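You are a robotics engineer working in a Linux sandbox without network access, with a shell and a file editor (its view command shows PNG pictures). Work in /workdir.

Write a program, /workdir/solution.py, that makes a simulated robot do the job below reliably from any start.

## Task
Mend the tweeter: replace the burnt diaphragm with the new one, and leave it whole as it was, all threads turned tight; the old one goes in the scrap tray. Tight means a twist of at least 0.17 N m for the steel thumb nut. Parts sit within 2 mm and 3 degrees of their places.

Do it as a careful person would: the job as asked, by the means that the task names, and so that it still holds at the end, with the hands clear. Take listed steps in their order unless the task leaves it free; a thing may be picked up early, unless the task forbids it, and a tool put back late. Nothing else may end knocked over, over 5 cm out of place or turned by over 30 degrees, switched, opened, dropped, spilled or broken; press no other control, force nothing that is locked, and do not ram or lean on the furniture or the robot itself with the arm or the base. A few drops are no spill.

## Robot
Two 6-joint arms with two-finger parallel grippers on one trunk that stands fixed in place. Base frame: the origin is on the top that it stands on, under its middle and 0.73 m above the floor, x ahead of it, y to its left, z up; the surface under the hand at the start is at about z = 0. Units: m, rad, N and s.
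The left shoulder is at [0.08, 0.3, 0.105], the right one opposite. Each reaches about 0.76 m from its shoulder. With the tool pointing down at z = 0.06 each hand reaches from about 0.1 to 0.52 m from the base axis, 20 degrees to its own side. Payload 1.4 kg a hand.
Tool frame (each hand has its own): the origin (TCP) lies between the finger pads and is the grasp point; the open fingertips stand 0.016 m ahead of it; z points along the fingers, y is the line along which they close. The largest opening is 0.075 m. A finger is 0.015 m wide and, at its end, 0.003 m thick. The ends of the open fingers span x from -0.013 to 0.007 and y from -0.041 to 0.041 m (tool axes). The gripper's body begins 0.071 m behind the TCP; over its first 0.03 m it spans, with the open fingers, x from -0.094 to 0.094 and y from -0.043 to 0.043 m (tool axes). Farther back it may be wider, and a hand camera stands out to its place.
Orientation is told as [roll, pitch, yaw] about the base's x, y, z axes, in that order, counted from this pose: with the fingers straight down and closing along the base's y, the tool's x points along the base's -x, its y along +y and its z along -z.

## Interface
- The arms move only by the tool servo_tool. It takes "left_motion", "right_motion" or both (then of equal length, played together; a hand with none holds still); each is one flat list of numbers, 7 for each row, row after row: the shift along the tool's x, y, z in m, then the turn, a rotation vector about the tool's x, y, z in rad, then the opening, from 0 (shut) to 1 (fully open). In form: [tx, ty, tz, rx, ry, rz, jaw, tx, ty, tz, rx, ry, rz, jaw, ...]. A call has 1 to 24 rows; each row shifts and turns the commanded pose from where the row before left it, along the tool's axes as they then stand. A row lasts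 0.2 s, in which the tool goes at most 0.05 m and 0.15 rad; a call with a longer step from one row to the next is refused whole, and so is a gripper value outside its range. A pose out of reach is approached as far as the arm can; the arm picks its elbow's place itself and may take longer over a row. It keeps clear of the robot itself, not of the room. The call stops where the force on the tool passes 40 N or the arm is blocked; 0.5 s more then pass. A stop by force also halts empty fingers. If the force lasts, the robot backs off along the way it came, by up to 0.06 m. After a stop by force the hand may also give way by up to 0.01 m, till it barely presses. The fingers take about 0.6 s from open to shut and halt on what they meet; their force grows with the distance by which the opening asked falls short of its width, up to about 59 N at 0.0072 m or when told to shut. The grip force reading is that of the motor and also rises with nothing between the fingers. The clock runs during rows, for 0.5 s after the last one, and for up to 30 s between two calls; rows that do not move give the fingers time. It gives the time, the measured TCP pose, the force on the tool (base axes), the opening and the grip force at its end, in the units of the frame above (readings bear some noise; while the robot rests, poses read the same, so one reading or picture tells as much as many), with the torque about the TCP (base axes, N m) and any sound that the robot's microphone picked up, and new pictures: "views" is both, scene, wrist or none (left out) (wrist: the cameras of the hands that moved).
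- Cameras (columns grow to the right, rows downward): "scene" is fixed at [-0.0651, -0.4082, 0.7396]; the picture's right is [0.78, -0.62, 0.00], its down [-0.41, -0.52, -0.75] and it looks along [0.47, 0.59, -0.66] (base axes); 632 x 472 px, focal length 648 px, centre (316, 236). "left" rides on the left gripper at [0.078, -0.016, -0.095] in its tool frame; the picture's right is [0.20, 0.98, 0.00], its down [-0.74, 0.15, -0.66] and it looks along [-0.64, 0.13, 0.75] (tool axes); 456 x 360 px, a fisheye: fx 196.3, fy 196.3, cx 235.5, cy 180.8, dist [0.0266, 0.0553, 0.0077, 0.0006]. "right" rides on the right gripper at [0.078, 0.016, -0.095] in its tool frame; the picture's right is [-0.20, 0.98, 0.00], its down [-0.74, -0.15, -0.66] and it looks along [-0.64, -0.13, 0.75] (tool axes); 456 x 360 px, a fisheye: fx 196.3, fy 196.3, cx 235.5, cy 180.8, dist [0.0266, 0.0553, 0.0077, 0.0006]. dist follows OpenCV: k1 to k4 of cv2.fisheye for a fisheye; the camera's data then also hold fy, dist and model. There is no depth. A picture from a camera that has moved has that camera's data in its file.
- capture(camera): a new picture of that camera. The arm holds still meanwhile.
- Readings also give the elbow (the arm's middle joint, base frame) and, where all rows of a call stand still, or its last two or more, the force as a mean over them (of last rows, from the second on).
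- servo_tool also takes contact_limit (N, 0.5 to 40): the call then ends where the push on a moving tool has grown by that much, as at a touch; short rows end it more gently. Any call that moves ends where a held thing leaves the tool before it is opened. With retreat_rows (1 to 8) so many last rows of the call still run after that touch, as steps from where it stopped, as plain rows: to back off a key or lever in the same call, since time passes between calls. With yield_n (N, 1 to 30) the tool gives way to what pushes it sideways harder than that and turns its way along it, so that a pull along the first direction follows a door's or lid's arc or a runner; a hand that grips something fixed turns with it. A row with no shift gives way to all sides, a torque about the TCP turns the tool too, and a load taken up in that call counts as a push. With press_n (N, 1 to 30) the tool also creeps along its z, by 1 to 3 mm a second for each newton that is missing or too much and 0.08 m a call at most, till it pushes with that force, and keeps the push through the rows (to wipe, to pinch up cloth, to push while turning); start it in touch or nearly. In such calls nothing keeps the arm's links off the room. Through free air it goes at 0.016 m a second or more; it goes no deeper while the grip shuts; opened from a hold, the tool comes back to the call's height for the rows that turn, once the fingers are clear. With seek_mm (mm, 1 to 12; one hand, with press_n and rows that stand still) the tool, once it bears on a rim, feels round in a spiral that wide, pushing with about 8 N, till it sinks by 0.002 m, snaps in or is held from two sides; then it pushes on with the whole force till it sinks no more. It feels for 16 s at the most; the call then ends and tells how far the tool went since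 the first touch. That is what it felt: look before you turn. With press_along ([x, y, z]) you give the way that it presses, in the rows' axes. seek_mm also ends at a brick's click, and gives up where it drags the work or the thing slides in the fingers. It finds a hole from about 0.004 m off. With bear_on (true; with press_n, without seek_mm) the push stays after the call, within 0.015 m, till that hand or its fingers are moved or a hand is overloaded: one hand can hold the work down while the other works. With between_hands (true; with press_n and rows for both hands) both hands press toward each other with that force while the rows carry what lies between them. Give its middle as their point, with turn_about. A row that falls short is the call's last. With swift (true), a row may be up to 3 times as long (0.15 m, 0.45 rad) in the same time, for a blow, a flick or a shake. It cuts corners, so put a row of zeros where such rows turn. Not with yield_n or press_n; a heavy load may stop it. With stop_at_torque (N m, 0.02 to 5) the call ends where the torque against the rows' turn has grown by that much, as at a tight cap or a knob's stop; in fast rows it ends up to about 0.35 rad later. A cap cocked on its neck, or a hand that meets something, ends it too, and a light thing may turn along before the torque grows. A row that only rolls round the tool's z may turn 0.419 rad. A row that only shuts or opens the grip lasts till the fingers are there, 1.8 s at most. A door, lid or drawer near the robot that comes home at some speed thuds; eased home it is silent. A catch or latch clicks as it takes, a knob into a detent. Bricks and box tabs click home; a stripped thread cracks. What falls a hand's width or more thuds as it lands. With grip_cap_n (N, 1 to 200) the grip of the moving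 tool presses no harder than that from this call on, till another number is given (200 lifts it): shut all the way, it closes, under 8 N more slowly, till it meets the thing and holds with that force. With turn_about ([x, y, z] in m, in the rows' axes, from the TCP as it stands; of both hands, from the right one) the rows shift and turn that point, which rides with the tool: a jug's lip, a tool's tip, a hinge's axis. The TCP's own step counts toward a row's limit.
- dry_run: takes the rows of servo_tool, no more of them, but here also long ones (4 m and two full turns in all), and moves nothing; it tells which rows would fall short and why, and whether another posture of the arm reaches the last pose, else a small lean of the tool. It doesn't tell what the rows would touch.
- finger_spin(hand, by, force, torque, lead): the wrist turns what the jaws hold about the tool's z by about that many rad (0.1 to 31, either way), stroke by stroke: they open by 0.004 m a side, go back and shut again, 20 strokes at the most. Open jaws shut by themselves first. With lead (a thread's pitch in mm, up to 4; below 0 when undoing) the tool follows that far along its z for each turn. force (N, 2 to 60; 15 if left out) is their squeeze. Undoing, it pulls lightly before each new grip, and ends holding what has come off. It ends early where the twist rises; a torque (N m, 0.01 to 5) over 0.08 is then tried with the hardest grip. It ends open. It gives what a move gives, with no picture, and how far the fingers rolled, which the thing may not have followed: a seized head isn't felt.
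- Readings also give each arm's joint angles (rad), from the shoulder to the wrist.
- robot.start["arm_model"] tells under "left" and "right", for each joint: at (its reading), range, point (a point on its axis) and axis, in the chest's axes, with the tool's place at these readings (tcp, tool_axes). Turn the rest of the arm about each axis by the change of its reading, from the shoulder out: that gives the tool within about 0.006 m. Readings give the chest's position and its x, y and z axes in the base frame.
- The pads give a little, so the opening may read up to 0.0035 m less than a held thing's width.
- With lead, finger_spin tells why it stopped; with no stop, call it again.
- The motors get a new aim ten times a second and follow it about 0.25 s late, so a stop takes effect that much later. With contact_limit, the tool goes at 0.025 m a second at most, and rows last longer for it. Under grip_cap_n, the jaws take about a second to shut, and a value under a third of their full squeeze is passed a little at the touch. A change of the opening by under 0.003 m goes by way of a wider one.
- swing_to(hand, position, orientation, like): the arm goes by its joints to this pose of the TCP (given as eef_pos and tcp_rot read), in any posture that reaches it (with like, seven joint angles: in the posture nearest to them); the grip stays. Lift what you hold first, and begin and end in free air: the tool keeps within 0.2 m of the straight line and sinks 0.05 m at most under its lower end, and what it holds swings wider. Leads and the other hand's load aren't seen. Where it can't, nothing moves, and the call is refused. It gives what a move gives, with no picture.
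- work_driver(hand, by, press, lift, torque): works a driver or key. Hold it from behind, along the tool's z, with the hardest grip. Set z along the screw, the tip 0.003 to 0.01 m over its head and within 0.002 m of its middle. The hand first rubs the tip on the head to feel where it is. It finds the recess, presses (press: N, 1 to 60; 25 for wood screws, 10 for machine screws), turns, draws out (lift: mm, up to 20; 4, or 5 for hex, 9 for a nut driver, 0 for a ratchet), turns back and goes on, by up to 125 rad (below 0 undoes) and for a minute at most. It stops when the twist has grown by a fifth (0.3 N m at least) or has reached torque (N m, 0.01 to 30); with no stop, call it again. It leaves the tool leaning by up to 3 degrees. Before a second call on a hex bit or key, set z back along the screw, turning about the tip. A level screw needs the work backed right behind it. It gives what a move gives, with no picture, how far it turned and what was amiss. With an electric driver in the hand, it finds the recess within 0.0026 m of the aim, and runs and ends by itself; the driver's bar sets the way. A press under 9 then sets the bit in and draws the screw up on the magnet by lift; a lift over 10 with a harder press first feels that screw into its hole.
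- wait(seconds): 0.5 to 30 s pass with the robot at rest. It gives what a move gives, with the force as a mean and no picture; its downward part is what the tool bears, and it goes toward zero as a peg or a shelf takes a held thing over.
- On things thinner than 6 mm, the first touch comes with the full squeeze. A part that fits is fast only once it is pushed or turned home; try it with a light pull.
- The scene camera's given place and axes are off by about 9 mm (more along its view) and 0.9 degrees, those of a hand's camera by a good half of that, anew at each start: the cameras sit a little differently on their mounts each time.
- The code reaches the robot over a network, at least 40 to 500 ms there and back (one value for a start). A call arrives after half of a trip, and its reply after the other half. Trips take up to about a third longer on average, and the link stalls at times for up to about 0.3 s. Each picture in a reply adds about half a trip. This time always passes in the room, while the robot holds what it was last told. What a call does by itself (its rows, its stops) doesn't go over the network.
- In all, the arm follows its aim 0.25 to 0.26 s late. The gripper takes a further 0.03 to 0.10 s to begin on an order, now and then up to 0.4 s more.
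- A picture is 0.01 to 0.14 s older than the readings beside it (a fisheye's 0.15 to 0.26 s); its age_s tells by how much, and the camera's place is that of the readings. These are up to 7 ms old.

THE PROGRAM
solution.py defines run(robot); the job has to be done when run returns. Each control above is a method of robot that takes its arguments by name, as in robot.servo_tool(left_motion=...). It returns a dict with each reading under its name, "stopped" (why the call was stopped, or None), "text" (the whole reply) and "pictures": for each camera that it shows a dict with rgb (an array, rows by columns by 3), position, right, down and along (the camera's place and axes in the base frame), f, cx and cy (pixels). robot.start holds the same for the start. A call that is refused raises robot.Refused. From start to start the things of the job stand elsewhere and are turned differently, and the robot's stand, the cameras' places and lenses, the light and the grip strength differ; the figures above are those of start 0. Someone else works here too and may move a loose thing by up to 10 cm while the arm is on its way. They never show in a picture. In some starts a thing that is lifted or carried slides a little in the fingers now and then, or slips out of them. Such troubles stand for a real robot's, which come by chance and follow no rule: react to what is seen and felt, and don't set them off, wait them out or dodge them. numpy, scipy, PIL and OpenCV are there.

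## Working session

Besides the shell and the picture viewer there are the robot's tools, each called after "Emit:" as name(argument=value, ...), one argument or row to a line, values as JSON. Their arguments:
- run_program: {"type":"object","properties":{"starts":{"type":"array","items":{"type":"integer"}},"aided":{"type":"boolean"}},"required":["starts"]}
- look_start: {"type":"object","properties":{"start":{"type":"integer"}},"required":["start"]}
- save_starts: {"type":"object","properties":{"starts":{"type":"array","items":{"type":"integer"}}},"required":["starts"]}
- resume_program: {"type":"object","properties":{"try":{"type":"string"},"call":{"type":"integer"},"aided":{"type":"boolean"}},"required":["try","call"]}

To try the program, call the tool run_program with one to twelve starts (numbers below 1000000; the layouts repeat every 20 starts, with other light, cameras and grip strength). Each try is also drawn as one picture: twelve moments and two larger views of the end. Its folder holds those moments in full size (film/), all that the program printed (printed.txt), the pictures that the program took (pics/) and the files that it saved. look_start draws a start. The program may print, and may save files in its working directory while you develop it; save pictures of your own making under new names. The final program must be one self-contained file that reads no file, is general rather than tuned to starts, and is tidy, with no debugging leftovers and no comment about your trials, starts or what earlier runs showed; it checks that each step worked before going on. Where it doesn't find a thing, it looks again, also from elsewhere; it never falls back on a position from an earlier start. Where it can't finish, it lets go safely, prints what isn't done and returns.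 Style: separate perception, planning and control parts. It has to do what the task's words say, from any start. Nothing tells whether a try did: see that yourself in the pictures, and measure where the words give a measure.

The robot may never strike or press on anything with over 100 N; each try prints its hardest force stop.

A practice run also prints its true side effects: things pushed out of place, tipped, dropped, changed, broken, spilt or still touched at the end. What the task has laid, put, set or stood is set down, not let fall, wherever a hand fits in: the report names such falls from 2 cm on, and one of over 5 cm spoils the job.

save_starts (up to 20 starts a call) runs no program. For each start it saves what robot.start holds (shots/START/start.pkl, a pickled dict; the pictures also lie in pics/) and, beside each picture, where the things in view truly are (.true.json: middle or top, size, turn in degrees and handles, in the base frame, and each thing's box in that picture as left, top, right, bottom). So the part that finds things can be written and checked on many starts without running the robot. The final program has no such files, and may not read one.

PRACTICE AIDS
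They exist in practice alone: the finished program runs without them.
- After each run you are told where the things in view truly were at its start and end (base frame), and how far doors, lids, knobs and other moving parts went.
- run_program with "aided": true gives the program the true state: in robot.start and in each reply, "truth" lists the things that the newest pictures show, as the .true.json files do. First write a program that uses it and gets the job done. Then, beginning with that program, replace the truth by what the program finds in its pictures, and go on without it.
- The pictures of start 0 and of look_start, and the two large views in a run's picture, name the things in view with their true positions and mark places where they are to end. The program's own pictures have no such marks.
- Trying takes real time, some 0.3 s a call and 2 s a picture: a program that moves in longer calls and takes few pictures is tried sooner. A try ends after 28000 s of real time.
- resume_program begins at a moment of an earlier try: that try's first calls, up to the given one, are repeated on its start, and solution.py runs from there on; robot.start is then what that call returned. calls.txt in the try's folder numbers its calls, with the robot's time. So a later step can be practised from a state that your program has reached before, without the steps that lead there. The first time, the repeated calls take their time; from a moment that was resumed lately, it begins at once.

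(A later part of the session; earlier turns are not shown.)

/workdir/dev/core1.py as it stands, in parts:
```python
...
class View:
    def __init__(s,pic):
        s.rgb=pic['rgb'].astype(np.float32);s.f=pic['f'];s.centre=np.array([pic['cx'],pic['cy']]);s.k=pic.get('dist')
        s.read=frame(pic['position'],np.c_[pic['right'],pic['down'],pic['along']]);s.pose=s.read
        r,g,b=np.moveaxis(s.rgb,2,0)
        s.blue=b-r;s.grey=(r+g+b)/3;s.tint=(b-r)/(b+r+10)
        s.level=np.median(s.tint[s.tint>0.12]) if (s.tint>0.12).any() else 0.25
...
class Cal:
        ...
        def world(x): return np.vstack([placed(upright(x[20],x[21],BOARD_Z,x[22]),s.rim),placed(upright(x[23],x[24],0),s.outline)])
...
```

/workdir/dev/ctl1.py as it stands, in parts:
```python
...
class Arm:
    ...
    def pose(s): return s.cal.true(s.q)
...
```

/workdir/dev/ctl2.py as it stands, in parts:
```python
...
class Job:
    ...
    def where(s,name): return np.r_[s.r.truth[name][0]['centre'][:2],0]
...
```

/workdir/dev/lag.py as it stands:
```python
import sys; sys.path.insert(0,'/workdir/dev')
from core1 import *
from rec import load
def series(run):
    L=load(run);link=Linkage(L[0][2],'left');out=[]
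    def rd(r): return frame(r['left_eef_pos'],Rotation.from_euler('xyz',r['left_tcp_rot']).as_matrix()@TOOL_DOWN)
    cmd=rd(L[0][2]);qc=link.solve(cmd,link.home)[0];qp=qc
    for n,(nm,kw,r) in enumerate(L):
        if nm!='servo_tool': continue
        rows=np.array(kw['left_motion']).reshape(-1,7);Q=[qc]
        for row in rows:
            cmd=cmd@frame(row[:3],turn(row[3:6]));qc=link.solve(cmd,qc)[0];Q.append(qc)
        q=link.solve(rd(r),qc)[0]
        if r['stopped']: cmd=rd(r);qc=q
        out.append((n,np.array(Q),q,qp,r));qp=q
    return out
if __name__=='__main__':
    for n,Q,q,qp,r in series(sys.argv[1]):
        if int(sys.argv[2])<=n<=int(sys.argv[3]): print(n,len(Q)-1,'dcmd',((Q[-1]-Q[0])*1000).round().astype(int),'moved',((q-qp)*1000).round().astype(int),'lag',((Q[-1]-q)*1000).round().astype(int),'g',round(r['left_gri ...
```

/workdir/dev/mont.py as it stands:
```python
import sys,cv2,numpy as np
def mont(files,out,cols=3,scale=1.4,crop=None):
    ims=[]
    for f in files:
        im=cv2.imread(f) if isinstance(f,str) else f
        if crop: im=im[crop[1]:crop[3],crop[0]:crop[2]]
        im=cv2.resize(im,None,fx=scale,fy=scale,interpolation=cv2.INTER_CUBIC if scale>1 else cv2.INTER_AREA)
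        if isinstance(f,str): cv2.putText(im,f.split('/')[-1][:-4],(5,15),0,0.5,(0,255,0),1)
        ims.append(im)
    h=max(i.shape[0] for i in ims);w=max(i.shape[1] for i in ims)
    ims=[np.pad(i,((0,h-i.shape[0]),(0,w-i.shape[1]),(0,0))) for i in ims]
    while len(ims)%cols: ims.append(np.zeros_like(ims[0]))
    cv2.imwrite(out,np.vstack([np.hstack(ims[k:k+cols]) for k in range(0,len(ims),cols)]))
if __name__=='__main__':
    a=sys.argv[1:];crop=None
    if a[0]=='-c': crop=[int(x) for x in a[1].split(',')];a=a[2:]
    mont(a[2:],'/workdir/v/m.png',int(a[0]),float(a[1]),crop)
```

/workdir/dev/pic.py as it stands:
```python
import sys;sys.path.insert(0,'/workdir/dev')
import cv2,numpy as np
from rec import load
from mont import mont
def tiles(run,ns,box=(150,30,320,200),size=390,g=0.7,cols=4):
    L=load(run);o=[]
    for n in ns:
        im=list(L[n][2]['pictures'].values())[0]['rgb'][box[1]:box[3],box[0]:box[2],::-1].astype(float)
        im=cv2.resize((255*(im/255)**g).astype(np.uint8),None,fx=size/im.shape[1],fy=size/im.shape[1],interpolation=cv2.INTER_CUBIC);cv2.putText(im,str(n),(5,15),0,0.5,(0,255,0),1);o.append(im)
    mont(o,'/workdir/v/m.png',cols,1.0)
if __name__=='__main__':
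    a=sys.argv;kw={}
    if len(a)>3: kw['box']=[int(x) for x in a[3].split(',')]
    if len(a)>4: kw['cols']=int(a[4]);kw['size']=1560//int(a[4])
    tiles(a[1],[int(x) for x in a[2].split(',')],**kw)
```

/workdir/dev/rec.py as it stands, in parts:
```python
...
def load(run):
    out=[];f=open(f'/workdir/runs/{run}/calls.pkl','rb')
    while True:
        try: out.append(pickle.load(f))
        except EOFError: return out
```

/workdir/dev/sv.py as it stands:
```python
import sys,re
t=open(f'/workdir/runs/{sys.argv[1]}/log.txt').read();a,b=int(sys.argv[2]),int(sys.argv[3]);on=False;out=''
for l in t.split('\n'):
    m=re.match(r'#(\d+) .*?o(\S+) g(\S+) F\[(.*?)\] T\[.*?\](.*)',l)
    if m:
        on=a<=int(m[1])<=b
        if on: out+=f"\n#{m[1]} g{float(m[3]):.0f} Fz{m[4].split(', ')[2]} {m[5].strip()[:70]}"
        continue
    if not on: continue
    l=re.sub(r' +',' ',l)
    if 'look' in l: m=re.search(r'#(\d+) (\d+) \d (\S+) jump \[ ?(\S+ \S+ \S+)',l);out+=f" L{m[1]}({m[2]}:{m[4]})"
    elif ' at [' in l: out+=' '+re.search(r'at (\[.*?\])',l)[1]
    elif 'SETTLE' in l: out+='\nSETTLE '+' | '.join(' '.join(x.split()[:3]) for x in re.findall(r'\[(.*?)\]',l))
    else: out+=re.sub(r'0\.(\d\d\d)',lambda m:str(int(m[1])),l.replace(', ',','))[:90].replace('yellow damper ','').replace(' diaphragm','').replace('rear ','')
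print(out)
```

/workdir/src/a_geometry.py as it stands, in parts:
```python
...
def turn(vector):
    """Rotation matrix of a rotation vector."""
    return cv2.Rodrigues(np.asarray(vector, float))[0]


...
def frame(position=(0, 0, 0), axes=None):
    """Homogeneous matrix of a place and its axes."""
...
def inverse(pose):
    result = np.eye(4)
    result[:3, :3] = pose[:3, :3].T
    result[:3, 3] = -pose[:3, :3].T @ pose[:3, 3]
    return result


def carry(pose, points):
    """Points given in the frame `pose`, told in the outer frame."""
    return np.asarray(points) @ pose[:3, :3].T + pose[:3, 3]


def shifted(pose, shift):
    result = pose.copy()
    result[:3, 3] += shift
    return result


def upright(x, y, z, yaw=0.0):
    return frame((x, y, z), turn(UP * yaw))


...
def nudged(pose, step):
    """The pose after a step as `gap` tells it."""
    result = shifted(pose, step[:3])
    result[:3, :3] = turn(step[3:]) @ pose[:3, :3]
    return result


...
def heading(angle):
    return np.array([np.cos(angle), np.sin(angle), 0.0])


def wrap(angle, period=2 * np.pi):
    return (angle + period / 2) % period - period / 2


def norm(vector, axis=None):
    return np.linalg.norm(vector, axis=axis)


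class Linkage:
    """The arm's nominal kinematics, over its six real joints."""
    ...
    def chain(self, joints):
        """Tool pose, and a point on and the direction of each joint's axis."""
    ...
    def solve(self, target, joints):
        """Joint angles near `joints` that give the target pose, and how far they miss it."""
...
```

```bash
cd /workdir; for k in 4 15 16 14; do echo "== $k"; python3 dev/sv.py 009_start$k 14 30 | cut -c1-170; done; python3 dev/sv.py 009_start18 26 38 | cut -c1-170
```

```text
== 4

#14 g0 Fz-1.9 left hand out of reach, approached as far as the arm can: row 10 (row  [346.3 107.1 133.4] L15(167:1.1 -0.3 -0.2) MARGIN -0.02
#16 g0 Fz0.6  [339.2 125.3 130.7] L17(153:-0.5 -0.6 0.8)
#18 g0 Fz0.7  [274.8 184.6 86.6] L19(144:-0.7 -0.9 0.3)[-27 74 -157 -375 32 -178 147 421 102 -134 -04 -52 03 -54 64 -04 -91 102 0.01 -38 357 65 -0. 3662 66 19 -01 01 09 -
#20 g0 Fz1.6  [274.5 184.1 120.2]
#21 g0 Fz1.3  [225.6 273.2 123.5] L22(133:1.2 -0.8 0.) new [289,307,0.02] 58.0 0 [11,29]
#23 g0 Fz0.5  [225.8 273.6 59.4] L24(104:0.6 -0.8 -0.9) new [289,307,0.02] 58.0 0 [11,29]
#25 g0 Fz1.0  [225.8 273.3 44.5]
#26 g1 Fz1.3  [269.1 326. 30.7] L27(94:-0.6 -0.8 -0.4) new [293,311,0.02] 60.0 0 [11,29]
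#28 g0 Fz1.1  [269.2 326.1 30.7] new [296,319,0.02] 57.0 0 [11,29]INHAND [-24.9 -7.8 14.3] 0
#29 g0 Fz0.4  [227.1 275.2 48.6] new [296,319,0.02] 57.0 0 [11,29]INHAND [-74.7 15.7 40.8] 0 L30(104:0.8 0.1 -0.5)
== 15

#14 g0 Fz-1.5 left hand out of reach, approached as far as the arm can: row 1 (row 1 [346.2 108.1 131.8] L15(186:0.3 0.6 -0.4) MARGIN -84
#16 g0 Fz-1.2 left hand out of reach, approached as far as the arm can: row 5 (row 5 [336.1 109.6 129.1] L17(199:0. 0.1 -0.4)
#18 g0 Fz13.9  [302.3 61.3 105.2] L19(161:1.8 1.6 1.)[-18 -85 -88 -676 -264 09 183 374 119 -177 37 -116 72 -154 119 2 -91 -17 -38 54 357 65 -0. 366 66 -37 -14 -09 09 25 2
#20 g0 Fz0.4  [303.9 62.4 109.5]
#21 g0 Fz2.5 left hand out of reach, approached as far as the arm can: row 3 (row 3 [280. 61.8 117. ] L22(154:-1.5 -2.1 1.6) new [451,207,0.02] 40.0 0 [11,29]
#23 g0 Fz18.5  [274.4 59. 88.8] L24(122:-0.8 -0. 1.1) new [451,207,0.02] 40.0 0 [11,29]
#25 g0 Fz25.9  [274.4 59.7 85.7] MARGIN -1
== 16

#14 g0 Fz-2.8 left hand out of reach, approached as far as the arm can: row 3 (row 3 [346.3 109.7 132.9] L15(193:0.6 0.4 -0.7) MARGIN -59
#16 g0 Fz0.6  [328.1 115.2 129.8] L17(190:0.2 -1.7 0.2)
#18 g0 Fz1.3  [236.6 111.6 87.6] L19(163:0.7 0.5 -0.4)[ 47 -52 -137 -551 28 -259 154 412 13 -162 18 -94 44 -93 17 -11 -05 01 118 -94 357 65 -0. 366 658 -11 -01 -02 -01 04
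#20 g0 Fz-1.4  [236.7 110.9 120.2]
#21 g0 Fz0.2  [211. 126.9 125.3] L22(120:0. -0. 0.) new [313,242,0.02] 100.0 0 [11,29]
#23 g0 Fz1.0  [209. 129.6 61.7] L24(70:-1.1 0.3 -0.3) new [313,242,0.02] 100.0 0 [11,29]
#25 g0 Fz1.4  [208.7 132. 46.2]
#26 g0 Fz1.0 left hand out of reach, approached as far as the arm can: row 14 (row  [174.2 256.4 39.6] L27(75:0.5 -1. 1.3) new [313,242,0.02] 100.0 0 [11,29]
#28 g0 Fz1.4  [175.4 254.9 41.4] new [313,242,0.02] 100.0 0 [11,29]INHAND [-131.6 -8.2 46.8] 0
#29 g0 Fz-0.4  [240.4 119.1 51.2] new [313,242,0.02] 100.0 0 [11,29]INHAND [-137.8 -3.2 48.3] 0 L30(66:-1. 0.5 0.1)
== 14

#14 g0 Fz0.0  [348. 106.1 135.8] L15(200:1.5 -0.7 -0.2)
#16 g0 Fz2.6  [347.3 125. 132.7] L17(195:0.1 -1.1 0.8)
#18 g0 Fz0.7  [306.8 205.2 88.5] L19(119:-0.8 -1. 0.3)[ 21 -01 -97 -97 83 -393 157 418 87 -48 -09 -67 03 -87 -41 67 09 -27 24 -119 357 65 -0. 3661 655 19 -02 0. 11 -26 -0
#20 g0 Fz-0.1  [306. 204.9 121.2]
#21 g0 Fz-2.6  [449.1 276.1 124.7] L22(96:-0.1 -1. 0.7) new [448,276,0.02] -44.0 0 [11,29]
#23 g0 Fz3.3  [449.7 276.3 60.8] L24(54:-0.3 -0.3 -0.5) new [421,0.35,0.02] -48.0 0 [11,29]
#25 g0 Fz0.9  [423. 348.2 45.4]
#26 g0 Fz5.0  [420.4 349.7 38. ] L27(51:-0.2 -0.5 -0.4) new [416,361,0.02] -48.0 0 [11,29]
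#28 g0 Fz4.2  [421.7 353.3 37.9] new [417,359,0.02] -49.0 0 [11,29]INHAND [ 7.9 5.2 16.9] 0
#29 g0 Fz-0.9  [420.1 351.8 49.1] new [416,358,0.02] -47.0 0 [11,29]INHAND [ 8.6 5.7 28.2] 0 L30(56:-0.6 1.5 -0.1)

#26 g0 Fz0.9  [314.1 276.4 32.7] L27(79:0. 0.2 -1.2) new [311,276,0.02] -132.0 0 [11,29]
#28 g16 Fz0.8  [314.5 276.6 31.7] new [311,275,0.02] -132.0 1 [11,0.03]INHAND [ 5.3 -1.5 11. ] 1
#29 g16 Fz-1.5  [309.8 276.3 48.4] new [306,275,37] -132.0 0 [28,46]INHAND [ 5.4 -1.3 10.7] 0 L30(85:-0.1 0.4 -0.7)
#31 g0 Fz-1.8  [309.8 276.5 78.8] new [317,274,0.02] -141.0 0 [11,29]INHAND [ 1.2 -2.8 59.3] 0
#32 g0 Fz0.8 stopped in row 2 (left hand): the held thing left the tool; the comman [310.5 276.5 82.3] new [317,274,0.02] -141.0 0 [11,29]INHAND [ 3.1 -2.6 62.5] 0 L33(91
#34 g0 Fz-1.5  [303.8 258.5 121.3] new [317,274,0.02] -141.0 0 [11,29]INHAND [ 1.1 15.6 102.2] 0
#35 g0 Fz1.9  [301. 300. 123.3] new [317,274,0.02] -141.0 0 [11,29]INHAND [ 0. -27.1 104.2] 0
#36 g0 Fz0.2  [299.9 300.4 90.6] new [317,274,0.02] -141.0 0 [11,29]INHAND [ -5.8 -27.3 72. ] 0
#37 g0 Fz2.1  [299.7 300.4 50. ] new [317,274,0.02] -141.0 0 [11,29]INHAND [-12.1 -27.1 31.8] 0 L38(88:-0.1 0.2 -0.3)
```

```bash
cd /workdir; grep -h "out of reach" runs/009_start{4,15}/log.txt | cut -c60-700 | head -3; grep -h "joints allow" runs/009_start4/log.txt | head -2; python3 dev/lag.py 009_start4 12 20;  python3 dev/lag.py 009_start18 28 32; python3 dev/pic.py 009_start18 3,5,27,30 0,0,456,360 4
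```

```text
 0.0, 0.02]  left hand out of reach, approached as far as the arm can: row 10 (row 10: joint 4 at its end (1 is at the shoulder); short by 0.002 m and 0.122 rad)
, 0.09, -0.01]  left hand out of reach, approached as far as the arm can: row 1 (row 1: the arm can't take that pose from this posture; short by 0.0 m and 0.07 rad)
 -0.01, -0.05]  left hand out of reach, approached as far as the arm can: row 1 (row 1: joint 4 at its end (1 is at the shoulder); short by 0.003 m and 0.122 rad)Traceback (most recent call last):
  File "/workdir/dev/lag.py", line 18, in <module>
    for n,Q,q,qp,r in series(sys.argv[1]):
                      ~~~~~~^^^^^^^^^^^^^
  File "/workdir/dev/lag.py", line 10, in series
    rows=np.array(kw['left_motion']).reshape(-1,7);Q=[qc]
                  ~~^^^^^^^^^^^^^^^
KeyError: 'left_motion'
Traceback (most recent call last):
  File "/workdir/dev/lag.py", line 18, in <module>
    for n,Q,q,qp,r in series(sys.argv[1]):
                      ~~~~~~^^^^^^^^^^^^^
  File "/workdir/dev/lag.py", line 10, in series
    rows=np.array(kw['left_motion']).reshape(-1,7);Q=[qc]
                  ~~^^^^^^^^^^^^^^^
KeyError: 'left_motion'
```

View /workdir/v/m.png

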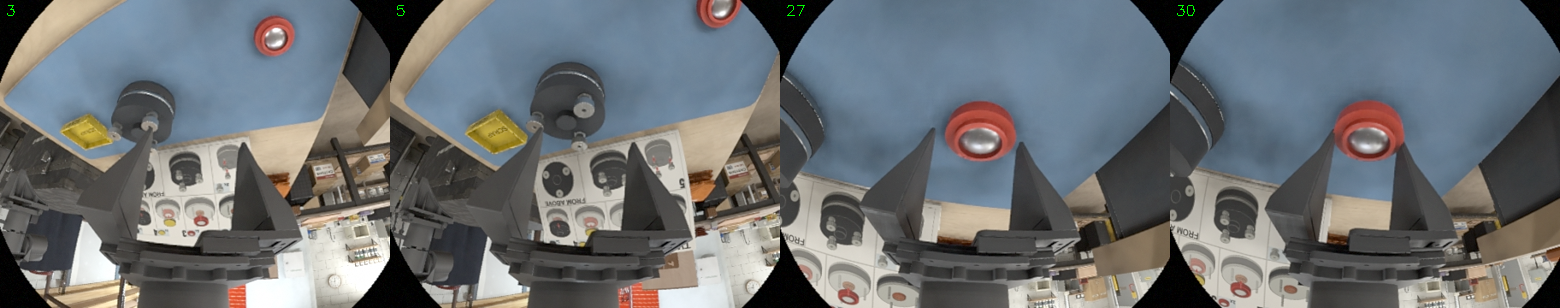

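```bash
cd /workdir; cat > src/b_things.py <<'E'


# ---------------------------------------------------------------------------------------------
# What is known of the things: sizes in metres, each from its foot
# ---------------------------------------------------------------------------------------------

class Solid:
    """A convex body. `rim` rows hold a point, its outward normal and the rim's direction."""

    def __init__(self, corners, rim=()):
        self.corners = np.asarray(corners, float)
        self.planes = np.unique(ConvexHull(self.corners).equations.round(9), axis=0)
        self.rim = np.reshape(rim, (-1, 9))

    def distance(self, points):
        return (points @ self.planes[:, :3].T + self.planes[:, 3]).max(axis=-1)

    def crossed(self, eye, rays, length=np.inf):
        """Which rays from the eye meet the body within `length` times their own length."""
        slope = rays @ self.planes[:, :3].T
        slope = np.where(np.abs(slope) < 1e-12, 1e-12, slope)
        meeting = -(self.planes[:, :3] @ eye + self.planes[:, 3]) / slope
        entry = np.where(slope < 0, meeting, 0).max(axis=-1)
        return entry < np.where(slope > 0, meeting, length).min(axis=-1)


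def circle(radius, z, centre=(0, 0)):
    count = max(16, int(radius * 1500))
    angles = np.arange(count) * 2 * np.pi / count
    outward = np.c_[np.cos(angles), np.sin(angles), np.zeros(count)]
    return np.hstack([np.r_[centre, z] + radius * outward, outward, np.cross(UP, outward)])


def rectangle(half, z, corner):
    rows = []
    for quarter in range(4):
        outward = heading(quarter * np.pi / 2)
        along = np.cross(UP, outward)
        reach = half[1 - quarter % 2] - corner
        rows += [np.r_[outward * half[quarter % 2] + along * step + UP * z, outward, along]
                 for step in np.linspace(-reach, reach, int(reach / 0.004))]
    return np.array(rows)


def drum(radius, low, high, centre=(0, 0)):
    rim = np.vstack([circle(radius, low, centre), circle(radius, high, centre)])
    return Solid(rim[:, :3], rim)


def block(x_range, y_range, z_range, rim=()):
    return Solid([(x, y, z) for x in x_range for y in y_range for z in z_range], rim)


def placed(pose, rim):
    axes = pose[:3, :3].T
    return np.hstack([carry(pose, rim[:, :3]), rim[:, 3:6] @ axes, rim[:, 6:] @ axes])


class Kind:
    """A sort of thing: its bodies, the colour that tells it, and where the fingers take it."""

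    def __init__(self, name, solids, colour, outline=None, width=0.0, grip_height=0.0, leans=()):
        self.name, self.solids, self.colour = name, solids, colour
        self.outline = np.vstack([solid.rim for solid in solids]) if outline is None else outline
        self.width, self.grip_height, self.leans = width, grip_height, leans
        self.points = np.vstack([solid.corners for solid in solids])
        self.radius = norm(self.points[:, :2], 1).max()
        self.height = self.points[:, 2].max()


class Thing:
    def __init__(self, kind, pose):
        self.kind, self.pose = kind, pose

    @property
    def foot(self):
        return self.pose[:3, 3]

    def distance(self, points):
        local = carry(inverse(self.pose), points)
        return np.min([solid.distance(local) for solid in self.kind.solids], axis=0)

    def crossed(self, eye, points, length=np.inf):
        back = inverse(self.pose)
        eye, points = carry(back, eye), carry(back, points)
        return np.any([solid.crossed(eye, points - eye, length) for solid in self.kind.solids], 0)


BOARD_TOP = 0.011
BOARD_HALF = np.array([0.1626, 0.368])
BOARD_RIM = rectangle(BOARD_HALF, 0.0, 0.04)

PLATE_TOP = 0.036
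CAP_SEAT = 0.048
COVER_TOP = 0.029
STUD_TOP = 0.077
STUD_ANGLES = np.arange(3) * 2 * np.pi / 3
STUD_PLACES = np.array([0.043 * heading(angle) for angle in STUD_ANGLES])
THREAD_PITCH = 0.0008
THREAD_LENGTH = 0.0048
TRAY_HALF = np.array([0.06, 0.048])
TRAY_WALL = 0.004

MAGNET_BODY = [drum(0.056, 0.006, 0.027), drum(0.053, 0.027, PLATE_TOP)]
MAGNET = Kind("magnet",
              MAGNET_BODY + [drum(0.0026, PLATE_TOP, STUD_TOP, stud[:2]) for stud in STUD_PLACES],
              "dark", np.vstack([solid.rim for solid in MAGNET_BODY]))
COVER = Kind("rear cover", [drum(0.055, 0, COVER_TOP), drum(0.015, COVER_TOP, 0.044)], "dark",
             width=0.030, grip_height=0.0315)
NUT = Kind("thumb nut", [drum(0.0123, 0.013, 0.025), drum(0.008, 0, 0.013)], "dark",
           width=0.0245)
CAP = Kind("damper cap", [drum(0.0275, 0, 0.012)], "yellow", circle(0.0275, 0.012),
           width=0.055)
DIAPHRAGM_BODY = [drum(0.028, 0, 0.012), drum(0.021, 0.012, 0.018)]
NEW = Kind("new diaphragm", DIAPHRAGM_BODY, "red", width=0.056)
BURNT = Kind("burnt diaphragm", DIAPHRAGM_BODY, "dark", width=0.056)
TRAY = Kind("scrap tray",
            [block((-0.06, 0.06), (-0.048, 0.048), (0, 0.024),
                   np.vstack([rectangle(TRAY_HALF, z, 0.008) for z in (0, 0.024)]))], "yellow")

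FINGERTIP = np.array([0.0038, 0.0022, 0.016])
FINGER = np.array([(0.006, -0.001, 0.018), (0.006, 0.005, 0.018), (-0.008, -0.001, 0.018),
                   (-0.008, 0.005, 0.018), (0.007, -0.001, -0.06), (0.005, 0.026, -0.052),
                   (-0.08, -0.001, -0.06), (-0.08, 0.026, -0.052), (0.005, 0.026, -0.075),
                   (0.005, -0.001, -0.075)])
PALM = block((-0.1, 0), (-0.066, 0.066), (-0.3, -0.064))
CAMERA = block((0.06, 0.098), (-0.036, 0.004), (-0.115, -0.08))


def fingers(opening):
    return [Solid((FINGER + (0, opening / 2, 0)) * (1, side, 1)) for side in (1, -1)]
E
cat > src/c_perception.py <<'E'


# ---------------------------------------------------------------------------------------------
# Perception
# ---------------------------------------------------------------------------------------------

class View:
    """A picture of the hand's camera, with the camera's place in the tool and in the world."""

    def __init__(self, picture, opening, mount):
        self.rgb = picture["rgb"].astype(np.float32)
        self.focal, self.lens = picture["f"], picture["dist"]
        self.centre = np.array([picture["cx"], picture["cy"]])
        self.read = camera_pose(picture)
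        self.pose, self.mount = self.read, mount
        self.opening, self.hand = opening, fingers(opening) + [PALM]
        red, green, blue = np.moveaxis(self.rgb, 2, 0)
        self.grey = (red + green + blue) / 3
        tint = (blue - red) / (blue + red + 10)
        self.board = tint / (np.median(tint[tint > 0.1]) if (tint > 0.1).any() else 0.2)
        # For each colour: an image for placing edges, and one that is near 1 on that colour.
        self.cues = {"dark": (red - blue, 1 - self.board),
                     "red": (red - green, (red - green) / (red + green + 10) / 0.55),
                     "yellow": (green - blue, (green - blue) / (green + blue + 10) / 0.55)}

    @property
    def eye(self):
        return self.pose[:3, 3]

    @property
    def tool(self):
        return self.pose @ inverse(self.mount)

    def bend(self, angle):
        return angle * np.polyval(np.r_[self.lens[::-1], 1], angle * angle)

    def pixels(self, points):
        """Pixels of points that are told in the camera's frame."""
        radius = np.hypot(points[..., 0], points[..., 1]) + 1e-12
        scale = self.focal * self.bend(np.arctan2(radius, points[..., 2])) / radius
        return points[..., :2] * scale[..., None] + self.centre

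    def project(self, points):
        return self.pixels(carry(inverse(self.pose), points))

    def rays(self, pixels):
        offset = (pixels - self.centre) / self.focal
        radius = norm(offset, -1)[..., None] + 1e-12
        table = np.linspace(0, 1.5, 3000)
        angle = np.interp(radius, self.bend(table), table)
        return np.concatenate([offset * np.sin(angle) / radius, np.cos(angle)], -1)

    def sample(self, image, pixels):
        return ndimage.map_coordinates(image, [pixels[..., 1], pixels[..., 0]], order=1,
                                       mode="nearest")

    def clear(self, pixels):
        """Which pixels lie in the picture and do not show the hand."""
        size = np.array(self.grey.shape[::-1])
        inside = (pixels > 3).all(-1) & (pixels < size - 4).all(-1)
        inside &= norm(pixels - self.centre, -1) < size[0] / 2
        rays = self.rays(pixels) @ self.mount[:3, :3].T
        return inside & ~np.any([part.crossed(self.mount[:3, 3], rays) for part in self.hand], 0)

    def plan(self, plane, half, cell):
        """A grid on a plane, as points in the world and as pixels."""
        x, y = (np.arange(-round(size / cell), round(size / cell) + 1) * cell for size in half)
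        x, y = np.meshgrid(x, y, indexing="ij")
        points = carry(plane, np.stack([x, y, np.zeros_like(x)], -1))
        return points, self.project(points)

    def edges(self, rim, cue, window):
        """Seeks the edge of a colour across a rim: which rows show it, where, and the normals."""
        pixels = self.project(rim[:, :3])
        along = self.project(rim[:, :3] + 1e-4 * rim[:, 6:]) - pixels
        outward = self.project(rim[:, :3] + 1e-4 * rim[:, 3:6]) - pixels
        normals = np.c_[along[:, 1], -along[:, 0]] / (norm(along, 1)[:, None] + 1e-12)
        normals *= np.sign((normals * outward).sum(1))[:, None]
        steps = np.arange(-window - 3, window + 3.01, 0.5)
        lines = pixels[:, None] + normals[:, None] * steps[:, None]
        fall = -2 * ndimage.gaussian_filter1d(self.sample(cue[0], lines), 1.6, axis=1, order=1)
        share = self.sample(cue[1], lines)
        score = np.where((np.roll(share, 5, 1) > 0.6) & (np.roll(share, -5, 1) < 0.5), fall, 0)
        rows, best = np.arange(len(rim)), score[:, 6:-6].argmax(1) + 6
        before, peak, after = (fall[rows, best + step] for step in (-1, 0, 1))
        fine = np.clip(0.5 * (before - after) / (before - 2 * peak + after - 1e-9), -1, 1)
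        found = pixels + normals * (steps[best] + 0.5 * fine - 0.13)[:, None]
        shown = (score[rows, best] > 3) & (peak >= before) & (peak >= after)
        shown &= self.clear(pixels) & self.clear(found)
        return shown, found[shown], normals[shown]

    def outline(self, thing, others, length=np.inf):
        """The rim points of a thing that form its outline here and that no other thing hides."""
        rim = placed(thing.pose, thing.kind.outline)
        beside = rim[:, :3] + 0.0004 * rim[:, 3:6]
        free = self.clear(self.project(beside))
        if thing.kind is not CAP:
            free &= ~thing.crossed(self.eye, beside)
        for other in others:
            free &= ~other.crossed(self.eye, beside, length)
        return thing.kind.outline[free]


def camera_pose(picture):
    return frame(picture["position"], np.c_[picture["right"], picture["down"], picture["along"]])


def robust_step(residuals, state, prior, information, noise, window):
    """One robust Gauss-Newton step. Gives the new state and its information."""
    first = residuals(state)
    slopes = np.array([residuals(state + 1e-6 * unit) - first for unit in np.eye(len(state))]).T
    slopes, start = slopes * 1e6, state
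    for tolerance in np.array([3, 3, 1, 1, 1, 1]) * max(window / 5, 0.4):
        error = first + slopes @ (state - start)
        weights = 1 / noise ** 2 / (1 + (error / (tolerance * np.where(noise < 0.5, 2.5, 1))) ** 2)
        total = information + slopes.T @ (slopes * weights[:, None])
        state = state - np.linalg.solve(
            total, information @ (state - prior) + slopes.T @ (weights * error))
    return state, total


def find_fingertips(view):
    """The fingertips that stand out against the board: points in the tool, and their pixels."""
    points, pixels = [], []
    to_camera = inverse(view.mount)
    lengths, widths = np.arange(-32, 22, 0.25), np.arange(-26, 26, 0.25)
    for side in (1, -1):
        tip = (FINGERTIP + (0, view.opening / 2, 0)) * (1, side, 1)
        expected = view.pixels(carry(to_camera, tip))
        ahead = expected - view.pixels(carry(to_camera, tip + (0, side * 0.001, -0.015)))
        ahead /= norm(ahead)
        across = np.array([-ahead[1], ahead[0]])
        patch = expected + lengths[:, None, None] * ahead + widths[:, None] * across
        labels = ndimage.label(view.sample(view.board, patch) < 0.5)[0]
        if not labels[0].any():
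            continue
        finger = labels == np.bincount(labels[0][labels[0] > 0]).argmax()
        end, width = np.flatnonzero(finger.any(1))[-1], finger.sum(1) * 0.25
        if not (50 <= end <= len(lengths) - 12 and 2.5 < width[end - 16] < 10
                and 6 < width[end - 48] < 17):
            continue
        warmth = view.sample(view.cues["dark"][0], patch)
        middle = int(np.flatnonzero(finger[end - 8]).mean())
        beyond = warmth[end + 8:end + 12, max(middle - 8, 0):middle + 8]
        level = (np.median(beyond) + np.median(warmth[end - 48][finger[end - 48]])) / 2
        labels = ndimage.label(warmth > level)[0]
        finger = labels == labels[end - 16, int(np.flatnonzero(finger[end - 16]).mean())]
        end = np.flatnonzero(finger.any(1))[-1]
        if 12 < end <= len(lengths) - 4:
            middle = np.nonzero(finger[end - 12:end - 5])[1].mean()
            points.append(tip)
            pixels.append(expected + lengths[end] * ahead + (widths[0] + 0.25 * middle) * across)
    return np.reshape(points, (-1, 3)), np.reshape(pixels, (-1, 2))


class Calibration:
    """Tells where the tool truly is. A Kalman filter learns the arm's errors from the pictures.

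    The world is tied to the board as it is first seen. The state holds the joints' offsets, their
    sag, the base's shift and tilt, the camera's mounting, the tweeter's place, and the joints'
    play, which is new in every picture.
    """

    OFFSETS, SAG, SHIFT, TILT = slice(0, 6), slice(6, 9), slice(9, 12), slice(12, 14)
    MOUNT, TWEETER, PLAY = slice(14, 20), slice(20, 22), slice(22, 28)
    SPREAD = np.r_[0.06, 0.02, 0.02, 0.06, 0.04, 0.04, 0.01, 0.02, 0.02, 0.03, 0.03, 0.015,
                   0.01, 0.02, [0.006] * 3, [0.01] * 3, 0.02, 0.02, [0.0015] * 3, [0.002] * 3]

    def __init__(self, start):
        self.linkage = Linkage(start, "left")
        self.told_mount = inverse(self.linkage.tool) @ camera_pose(start["pictures"]["left"])
        self.state = np.zeros(len(self.SPREAD))
        self.state[self.SAG] = 0.015, 0.04, 0.01
        self.covariance = np.diag(self.SPREAD ** 2)

    def levers(self, joints):
        tool, points, axes = self.linkage.chain(joints)
        moments = np.cross(UP, (points[5] + tool[:3, 3]) / 2 - points[1:4])
        return (moments * axes[1:4]).sum(1) - (0.4, 0.27, 0.04)

    def twist(self, state, levers):
        return state[self.OFFSETS] + state[self.PLAY] + np.r_[0, state[self.SAG] * levers, 0, 0]

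    def base(self, state):
        return frame(state[self.SHIFT], turn(np.r_[state[self.TILT], 0]))

    def mount(self, state=None):
        return nudged(self.told_mount, (self.state if state is None else state)[self.MOUNT])

    def tool(self, joints, state=None, levers=None):
        """The true pose of the tool at these joint readings."""
        state = self.state if state is None else state
        levers = self.levers(joints) if levers is None else levers
        return self.base(state) @ self.linkage.chain(joints + self.twist(state, levers))[0]

    def joints(self, target, near):
        """Readings that bring the tool to a pose, kept within limits, and the room left to those."""
        true, miss = self.linkage.solve(inverse(self.base(self.state)) @ target, near)
        twist = self.twist(self.state, np.zeros(3))
        for _ in range(2):
            twist = self.twist(self.state, self.levers(true - twist))
        low = self.linkage.limits[:, 0] + np.maximum(-twist, 0) + 0.03
        high = self.linkage.limits[:, 1] - np.maximum(twist, 0) - 0.03
        room = np.minimum(true - twist - low, high - true + twist).min() if miss < 1e-4 else -1.0
        return np.clip(true - twist, low, high), room

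    def forget(self, part):
        self.covariance[part], self.covariance[:, part] = 0, 0
        self.covariance[part, part] = np.diag(self.SPREAD[part] ** 2)

    def absorb(self, view, near, board, tweeter, others, windows, tips=False, cue=None):
        """Learns from a picture and gives it its true pose. Tells the share of edges that agree.

        `tweeter` lists the magnet and what is fixed on it, `others` the things that hide edges.
        """
        joints = self.linkage.solve(view.read @ inverse(self.told_mount), near)[0]
        levers = self.levers(joints)
        self.forget(self.PLAY)
        self.state[self.PLAY] = 0
        self.covariance[self.TWEETER, self.TWEETER] += np.eye(2) * 0.00005 ** 2
        prior, state, information = self.state, self.state, np.linalg.inv(self.covariance)
        tip_points, tip_pixels = find_fingertips(view) if tips else (np.zeros((0, 3)), 0)
        edge = placed(board, BOARD_RIM) * np.r_[1, 1, 1, -1, -1, -1, 1, 1, 1]

        def camera(x):
            return self.tool(joints, x, levers) @ self.mount(x)

        def residuals(x):
            points = rim[:, :3] + np.outer(rides, np.r_[(x - prior)[self.TWEETER], 0])
            across = ((view.pixels(carry(inverse(camera(x)), points)) - found) * normals).sum(1)
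            at_tips = view.pixels(carry(inverse(self.mount(x)), tip_points)) - tip_pixels
            return np.r_[across, at_tips.ravel()]

        for window in windows:
            view.pose, view.mount = camera(state), self.mount(state)
            free = view.clear(view.project(edge[:, :3]))
            for thing in tweeter + others:
                free &= ~thing.crossed(view.eye, edge[:, :3])
            rim = np.vstack([edge[free]] + [
                placed(thing.pose, view.outline(thing, [t for t in tweeter + others if t != thing]))
                for thing in tweeter])
            sought = rides = np.arange(len(rim)) >= free.sum()
            moved = rim.copy()
            moved[rides, :2] += (state - prior)[self.TWEETER]
            shown, found, normals = view.edges(moved, cue or view.cues["dark"], window)
            rim, rides = rim[shown], rides[shown]
            noise = np.r_[np.full(len(rim), 0.6), np.full(2 * len(tip_points), 0.4)]
            state, total = robust_step(residuals, state, prior, information, noise, window)
        self.state, self.covariance = state, np.linalg.inv(total)
        view.pose, view.mount = camera(state), self.mount(state)
        error = np.abs(residuals(state))
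        agree = error[:len(rim)] < 1
        view.board_support = (agree & ~rides).sum(), (~sought).sum()
        view.tweeter_support = (agree & rides).sum(), sought.sum()
        view.tips_seen = (error[len(rim):].reshape(-1, 2).max(1, initial=0) < 1.5).sum()
        return (state - prior)[self.TWEETER]


def board_cue(view):
    """A cue whose only edge is the outer one of the largest blue patch."""
    blue = ndimage.binary_opening(ndimage.gaussian_filter(view.board, 1) > 0.5, iterations=2)
    labels = ndimage.label(blue)[0]
    if not labels.any():
        return None
    patch = ndimage.binary_fill_holes(labels == np.bincount(labels[labels > 0]).argmax())
    return -50.0 * patch, 1.0 - patch


def find_board(view, cue):
    """A rough pose of the board, from its patch as it lies on the table."""
    points, pixels = view.plan(upright(*view.eye[:2], BOARD_TOP), (0.75, 0.75), 0.008)
    patch = points[(view.sample(cue[1], pixels) < 0.5) & view.clear(pixels)]
    if len(patch) < 1000:
        return None
    centre, size, angle = cv2.minAreaRect(patch[:, :2].astype(np.float32))
    yaw = np.radians(angle) + (np.pi / 2 if size[0] > size[1] else 0)
    return upright(*centre, BOARD_TOP, wrap(yaw, np.pi))


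def disc(radius, cell, inner=-1.0):
    steps = np.arange(-int(radius / cell), int(radius / cell) + 1) * cell
    distance = np.hypot(steps[:, None], steps)
    return ((distance <= radius) & (distance > inner)).astype(np.float32)


def colour_patches(view, kind, board, others, height=None):
    """Places on or beside the board where a patch of the thing's colour and size lies."""
    cell, height = 0.003, kind.height / 2 if height is None else height
    points, pixels = view.plan(shifted(board, UP * height), BOARD_HALF + 0.06, cell)
    seen = view.clear(pixels)
    for other in others:
        seen &= ~other.crossed(view.eye, points)
    if kind.colour == "dark":
        below = view.eye + (points - view.eye) * (1 + height / (view.eye[2] - points[0, 0, 2]))
        seen &= (np.abs(carry(inverse(board), below)[..., :2]) < BOARD_HALF - 0.004).all(-1)
    colour = view.sample(view.cues[kind.colour][1], pixels) > 0.65
    for name in ("red", "yellow") if kind.colour == "dark" else ():
        colour &= view.sample(view.cues[name][1], pixels) < 0.6

    def share(mask, kernel):
        return cv2.filter2D(mask.astype(np.float32), -1, kernel / kernel.sum())

    inner, outer = disc(kind.radius, cell), disc(kind.radius * 1.9, cell, kind.radius * 1.4)
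    score = (share(colour & seen, inner) - share(~colour & seen, inner)
             - share(colour & seen, outer))
    peaks = (score == ndimage.maximum_filter(score, int(kind.radius / cell) * 2)) & (score > 0.3)
    return points[peaks][np.argsort(-score[peaks])][:6] - UP * height


def ring_samples(image, radius, cell, count):
    """For each cell of a grid, the values on a circle round it, with the circle's last."""
    shifts = [radius / cell * heading(angle) for angle in np.arange(count) * 2 * np.pi / count]
    return np.stack([cv2.warpAffine(image, np.float32([[1, 0, -x], [0, 1, -y]]), image.shape[::-1],
                                    borderMode=cv2.BORDER_REPLICATE) for x, y, _ in shifts], -1)


def ring_contrast(image, radius, cell, count):
    return (ring_samples(image, radius + 0.0009, cell, count)
            - ring_samples(image, radius - 0.0009, cell, count))


def nut_response(shade, cell):
    """High in the middle of an even disc of the nut's size that has a dark bore."""
    core = cv2.GaussianBlur(shade, (0, 0), 0.0009 / cell)
    around = np.sort(ring_samples(core, 0.0052, cell, 12), -1)
    bore = np.clip(around[..., 1] - core, 0, 0.35)
    bore += 0.3 * np.clip(ring_contrast(shade, 0.0025, cell, 12), -0.1, 0.5).mean(-1)
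    rim = np.minimum(np.abs(ring_contrast(shade, 0.0123, cell, 24)), 0.3).mean(-1)
    inner = np.minimum(np.abs(ring_contrast(shade, 0.008, cell, 24)), 0.3).mean(-1)
    return bore + 1.5 * (rim - inner)


def hole_response(shade, cell):
    """High in the middle of a stud hole in an even surface, whatever shows through the hole."""
    edge = np.minimum(np.abs(ring_contrast(shade, 0.0028, cell, 16)), 0.35).mean(-1)
    outside = np.minimum(np.abs(ring_contrast(shade, 0.0055, cell, 16)), 0.35).mean(-1)
    return 2 * (edge - outside)


def find_mark(view, plane, reach, response):
    """The best answer to a filter on a plane, within reach of its origin: pixel and score."""
    cell = 0.0004 if reach < 0.02 else 0.0007
    points, pixels = view.plan(plane, (reach + 0.014,) * 2, cell)
    score = response(np.log(view.sample(view.grey, pixels) + 8).astype(np.float32), cell)
    score = cv2.GaussianBlur(score, (0, 0), 0.8)
    allowed = (norm(points - plane[:3, 3], -1) < reach) & view.clear(pixels)
    row, column = np.unravel_index(np.where(allowed, score, -9).argmax(), score.shape)
    if not allowed[row, column]:
        return None, 0.0
    near = np.s_[row - 2:row + 3, column - 2:column + 3]
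    weights = np.maximum(score[near] - 0.9 * score[row, column], 0)[..., None] + 1e-12
    return (pixels[near] * weights).sum((0, 1)) / weights.sum(), score[row, column]
E
cat > dev/build.py <<'E'
import glob
def source(): return ''.join(open(f).read() for f in sorted(glob.glob('/workdir/src/*.py')))
if __name__=='__main__': open('/workdir/dev/prog.py','w').write(source())
E
python3 dev/build.py; cat > dev/t1.py <<'E'
import sys,time;sys.path.insert(0,'/workdir/dev')
from prog import *
from rec import load
np.set_printoptions(precision=1,suppress=True,linewidth=170)
def truth(r,name): return [t for t in r['truth'] if t['name']==name and 'centre' in t]
for k in (4,7,8,9,10,11,12,14,15,16,17,18):
    L=load(f'009_start{k}');S=L[0][2];c=Calibration(S);t0=time.time();caps=[(n,r) for n,(nm,kw,r) in enumerate(L) if nm=='capture']
    v=View(caps[0][1]['pictures']['left'],0.075,c.mount());q=c.linkage.solve(v.read@inverse(c.told_mount),c.linkage.home)[0];v.pose=c.tool(q)@c.mount()
    cue=board_cue(v);B=find_board(v,cue);tb=np.array(truth(S,'repair board')[0]['centre']);W=B@inverse(upright(tb[0],tb[1],BOARD_TOP))
    c.absorb(v,q,B,[],[],(50,30,16,8),cue=cue);s1=v.board_support
    c.absorb(v,q,B,[],[],(4,2.5,2))
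    out=[k,((B[:2,3]-tb[:2])*1000),'%.1f'%np.degrees(np.arctan2(B[1,0],B[0,0])),[int(x) for x in s1+v.board_support]]
    for kind,name,h in ((MAGNET,'horn tweeter magnet',0.04),(NEW,'new diaphragm',None),(TRAY,'scrap tray',None)):
        P=colour_patches(v,kind,B,[],h);T=truth(S,name) or truth(caps[0][1],name)
        out+=[len(P),((P[0]-carry(W,T[0]['centre']))[:2]*1000) if len(P) else None]
    print(*out,'%.1fs'%(time.time()-t0))
E
python3 dev/t1.py
```

```text
4 [-4.7 21.9] 0.0 [185, 197, 183, 194] 1 [-4.  6.] 0 None 1 [ 0. -3.] 0.8s
7 [  3.9 -46.1] 0.9 [164, 186, 167, 175] 1 [-22.2  14.6] 0 None 1 [ 3.1 -6. ] 0.9s
8 [ 12.2 -29.6] 0.8 [185, 192, 182, 188] 1 [-16.2  11.8] 0 None 1 [ 3. -3.] 1.0s
9 [-29.5  18. ] -7.8 [177, 187, 178, 183] 1 [-11.7  10.7] 0 None 2 [-0.4 -3. ] 0.8s
10 [-10.1 -16.6] 0.0 [189, 196, 185, 191] 1 [-7.  3.] 0 None 2 [ 3. -5.] 0.8s
11 [  7.7 -10.4] 2.9 [183, 193, 181, 189] 1 [-22.7  13.9] 0 None 2 [8.9 1.4] 0.8s
12 [11.5  6.7] 0.0 [181, 195, 184, 193] 1 [-4.  6.] 0 None 1 [ 9. -3.] 0.6s
14 [-13.4  -9.8] 1.8 [164, 182, 162, 179] 1 [-4.2  5.9] 0 None 1 [ 3.2 -5.9] 0.6s
15 [-29.5  49.3] -3.6 [178, 198, 181, 194] 1 [-6.6  6.4] 0 None 1 [-0.2 -3. ] 0.7s
16 [-23.5  29. ] 0.0 [178, 191, 172, 183] 1 [-7.  9.] 0 None 2 [ 0. -3.] 0.9s
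17 [ 59.8 -99.9] 4.4 [177, 189, 180, 187] 1 [-20.1  13.5] 0 None 1 [12.2 -2.1] 0.8s
18 [ -2.1 -30.5] 7.7 [152, 153, 150, 150] 1 [-4.4  2.4] 0 None 1 [-2.2 -6.3] 0.8s
```

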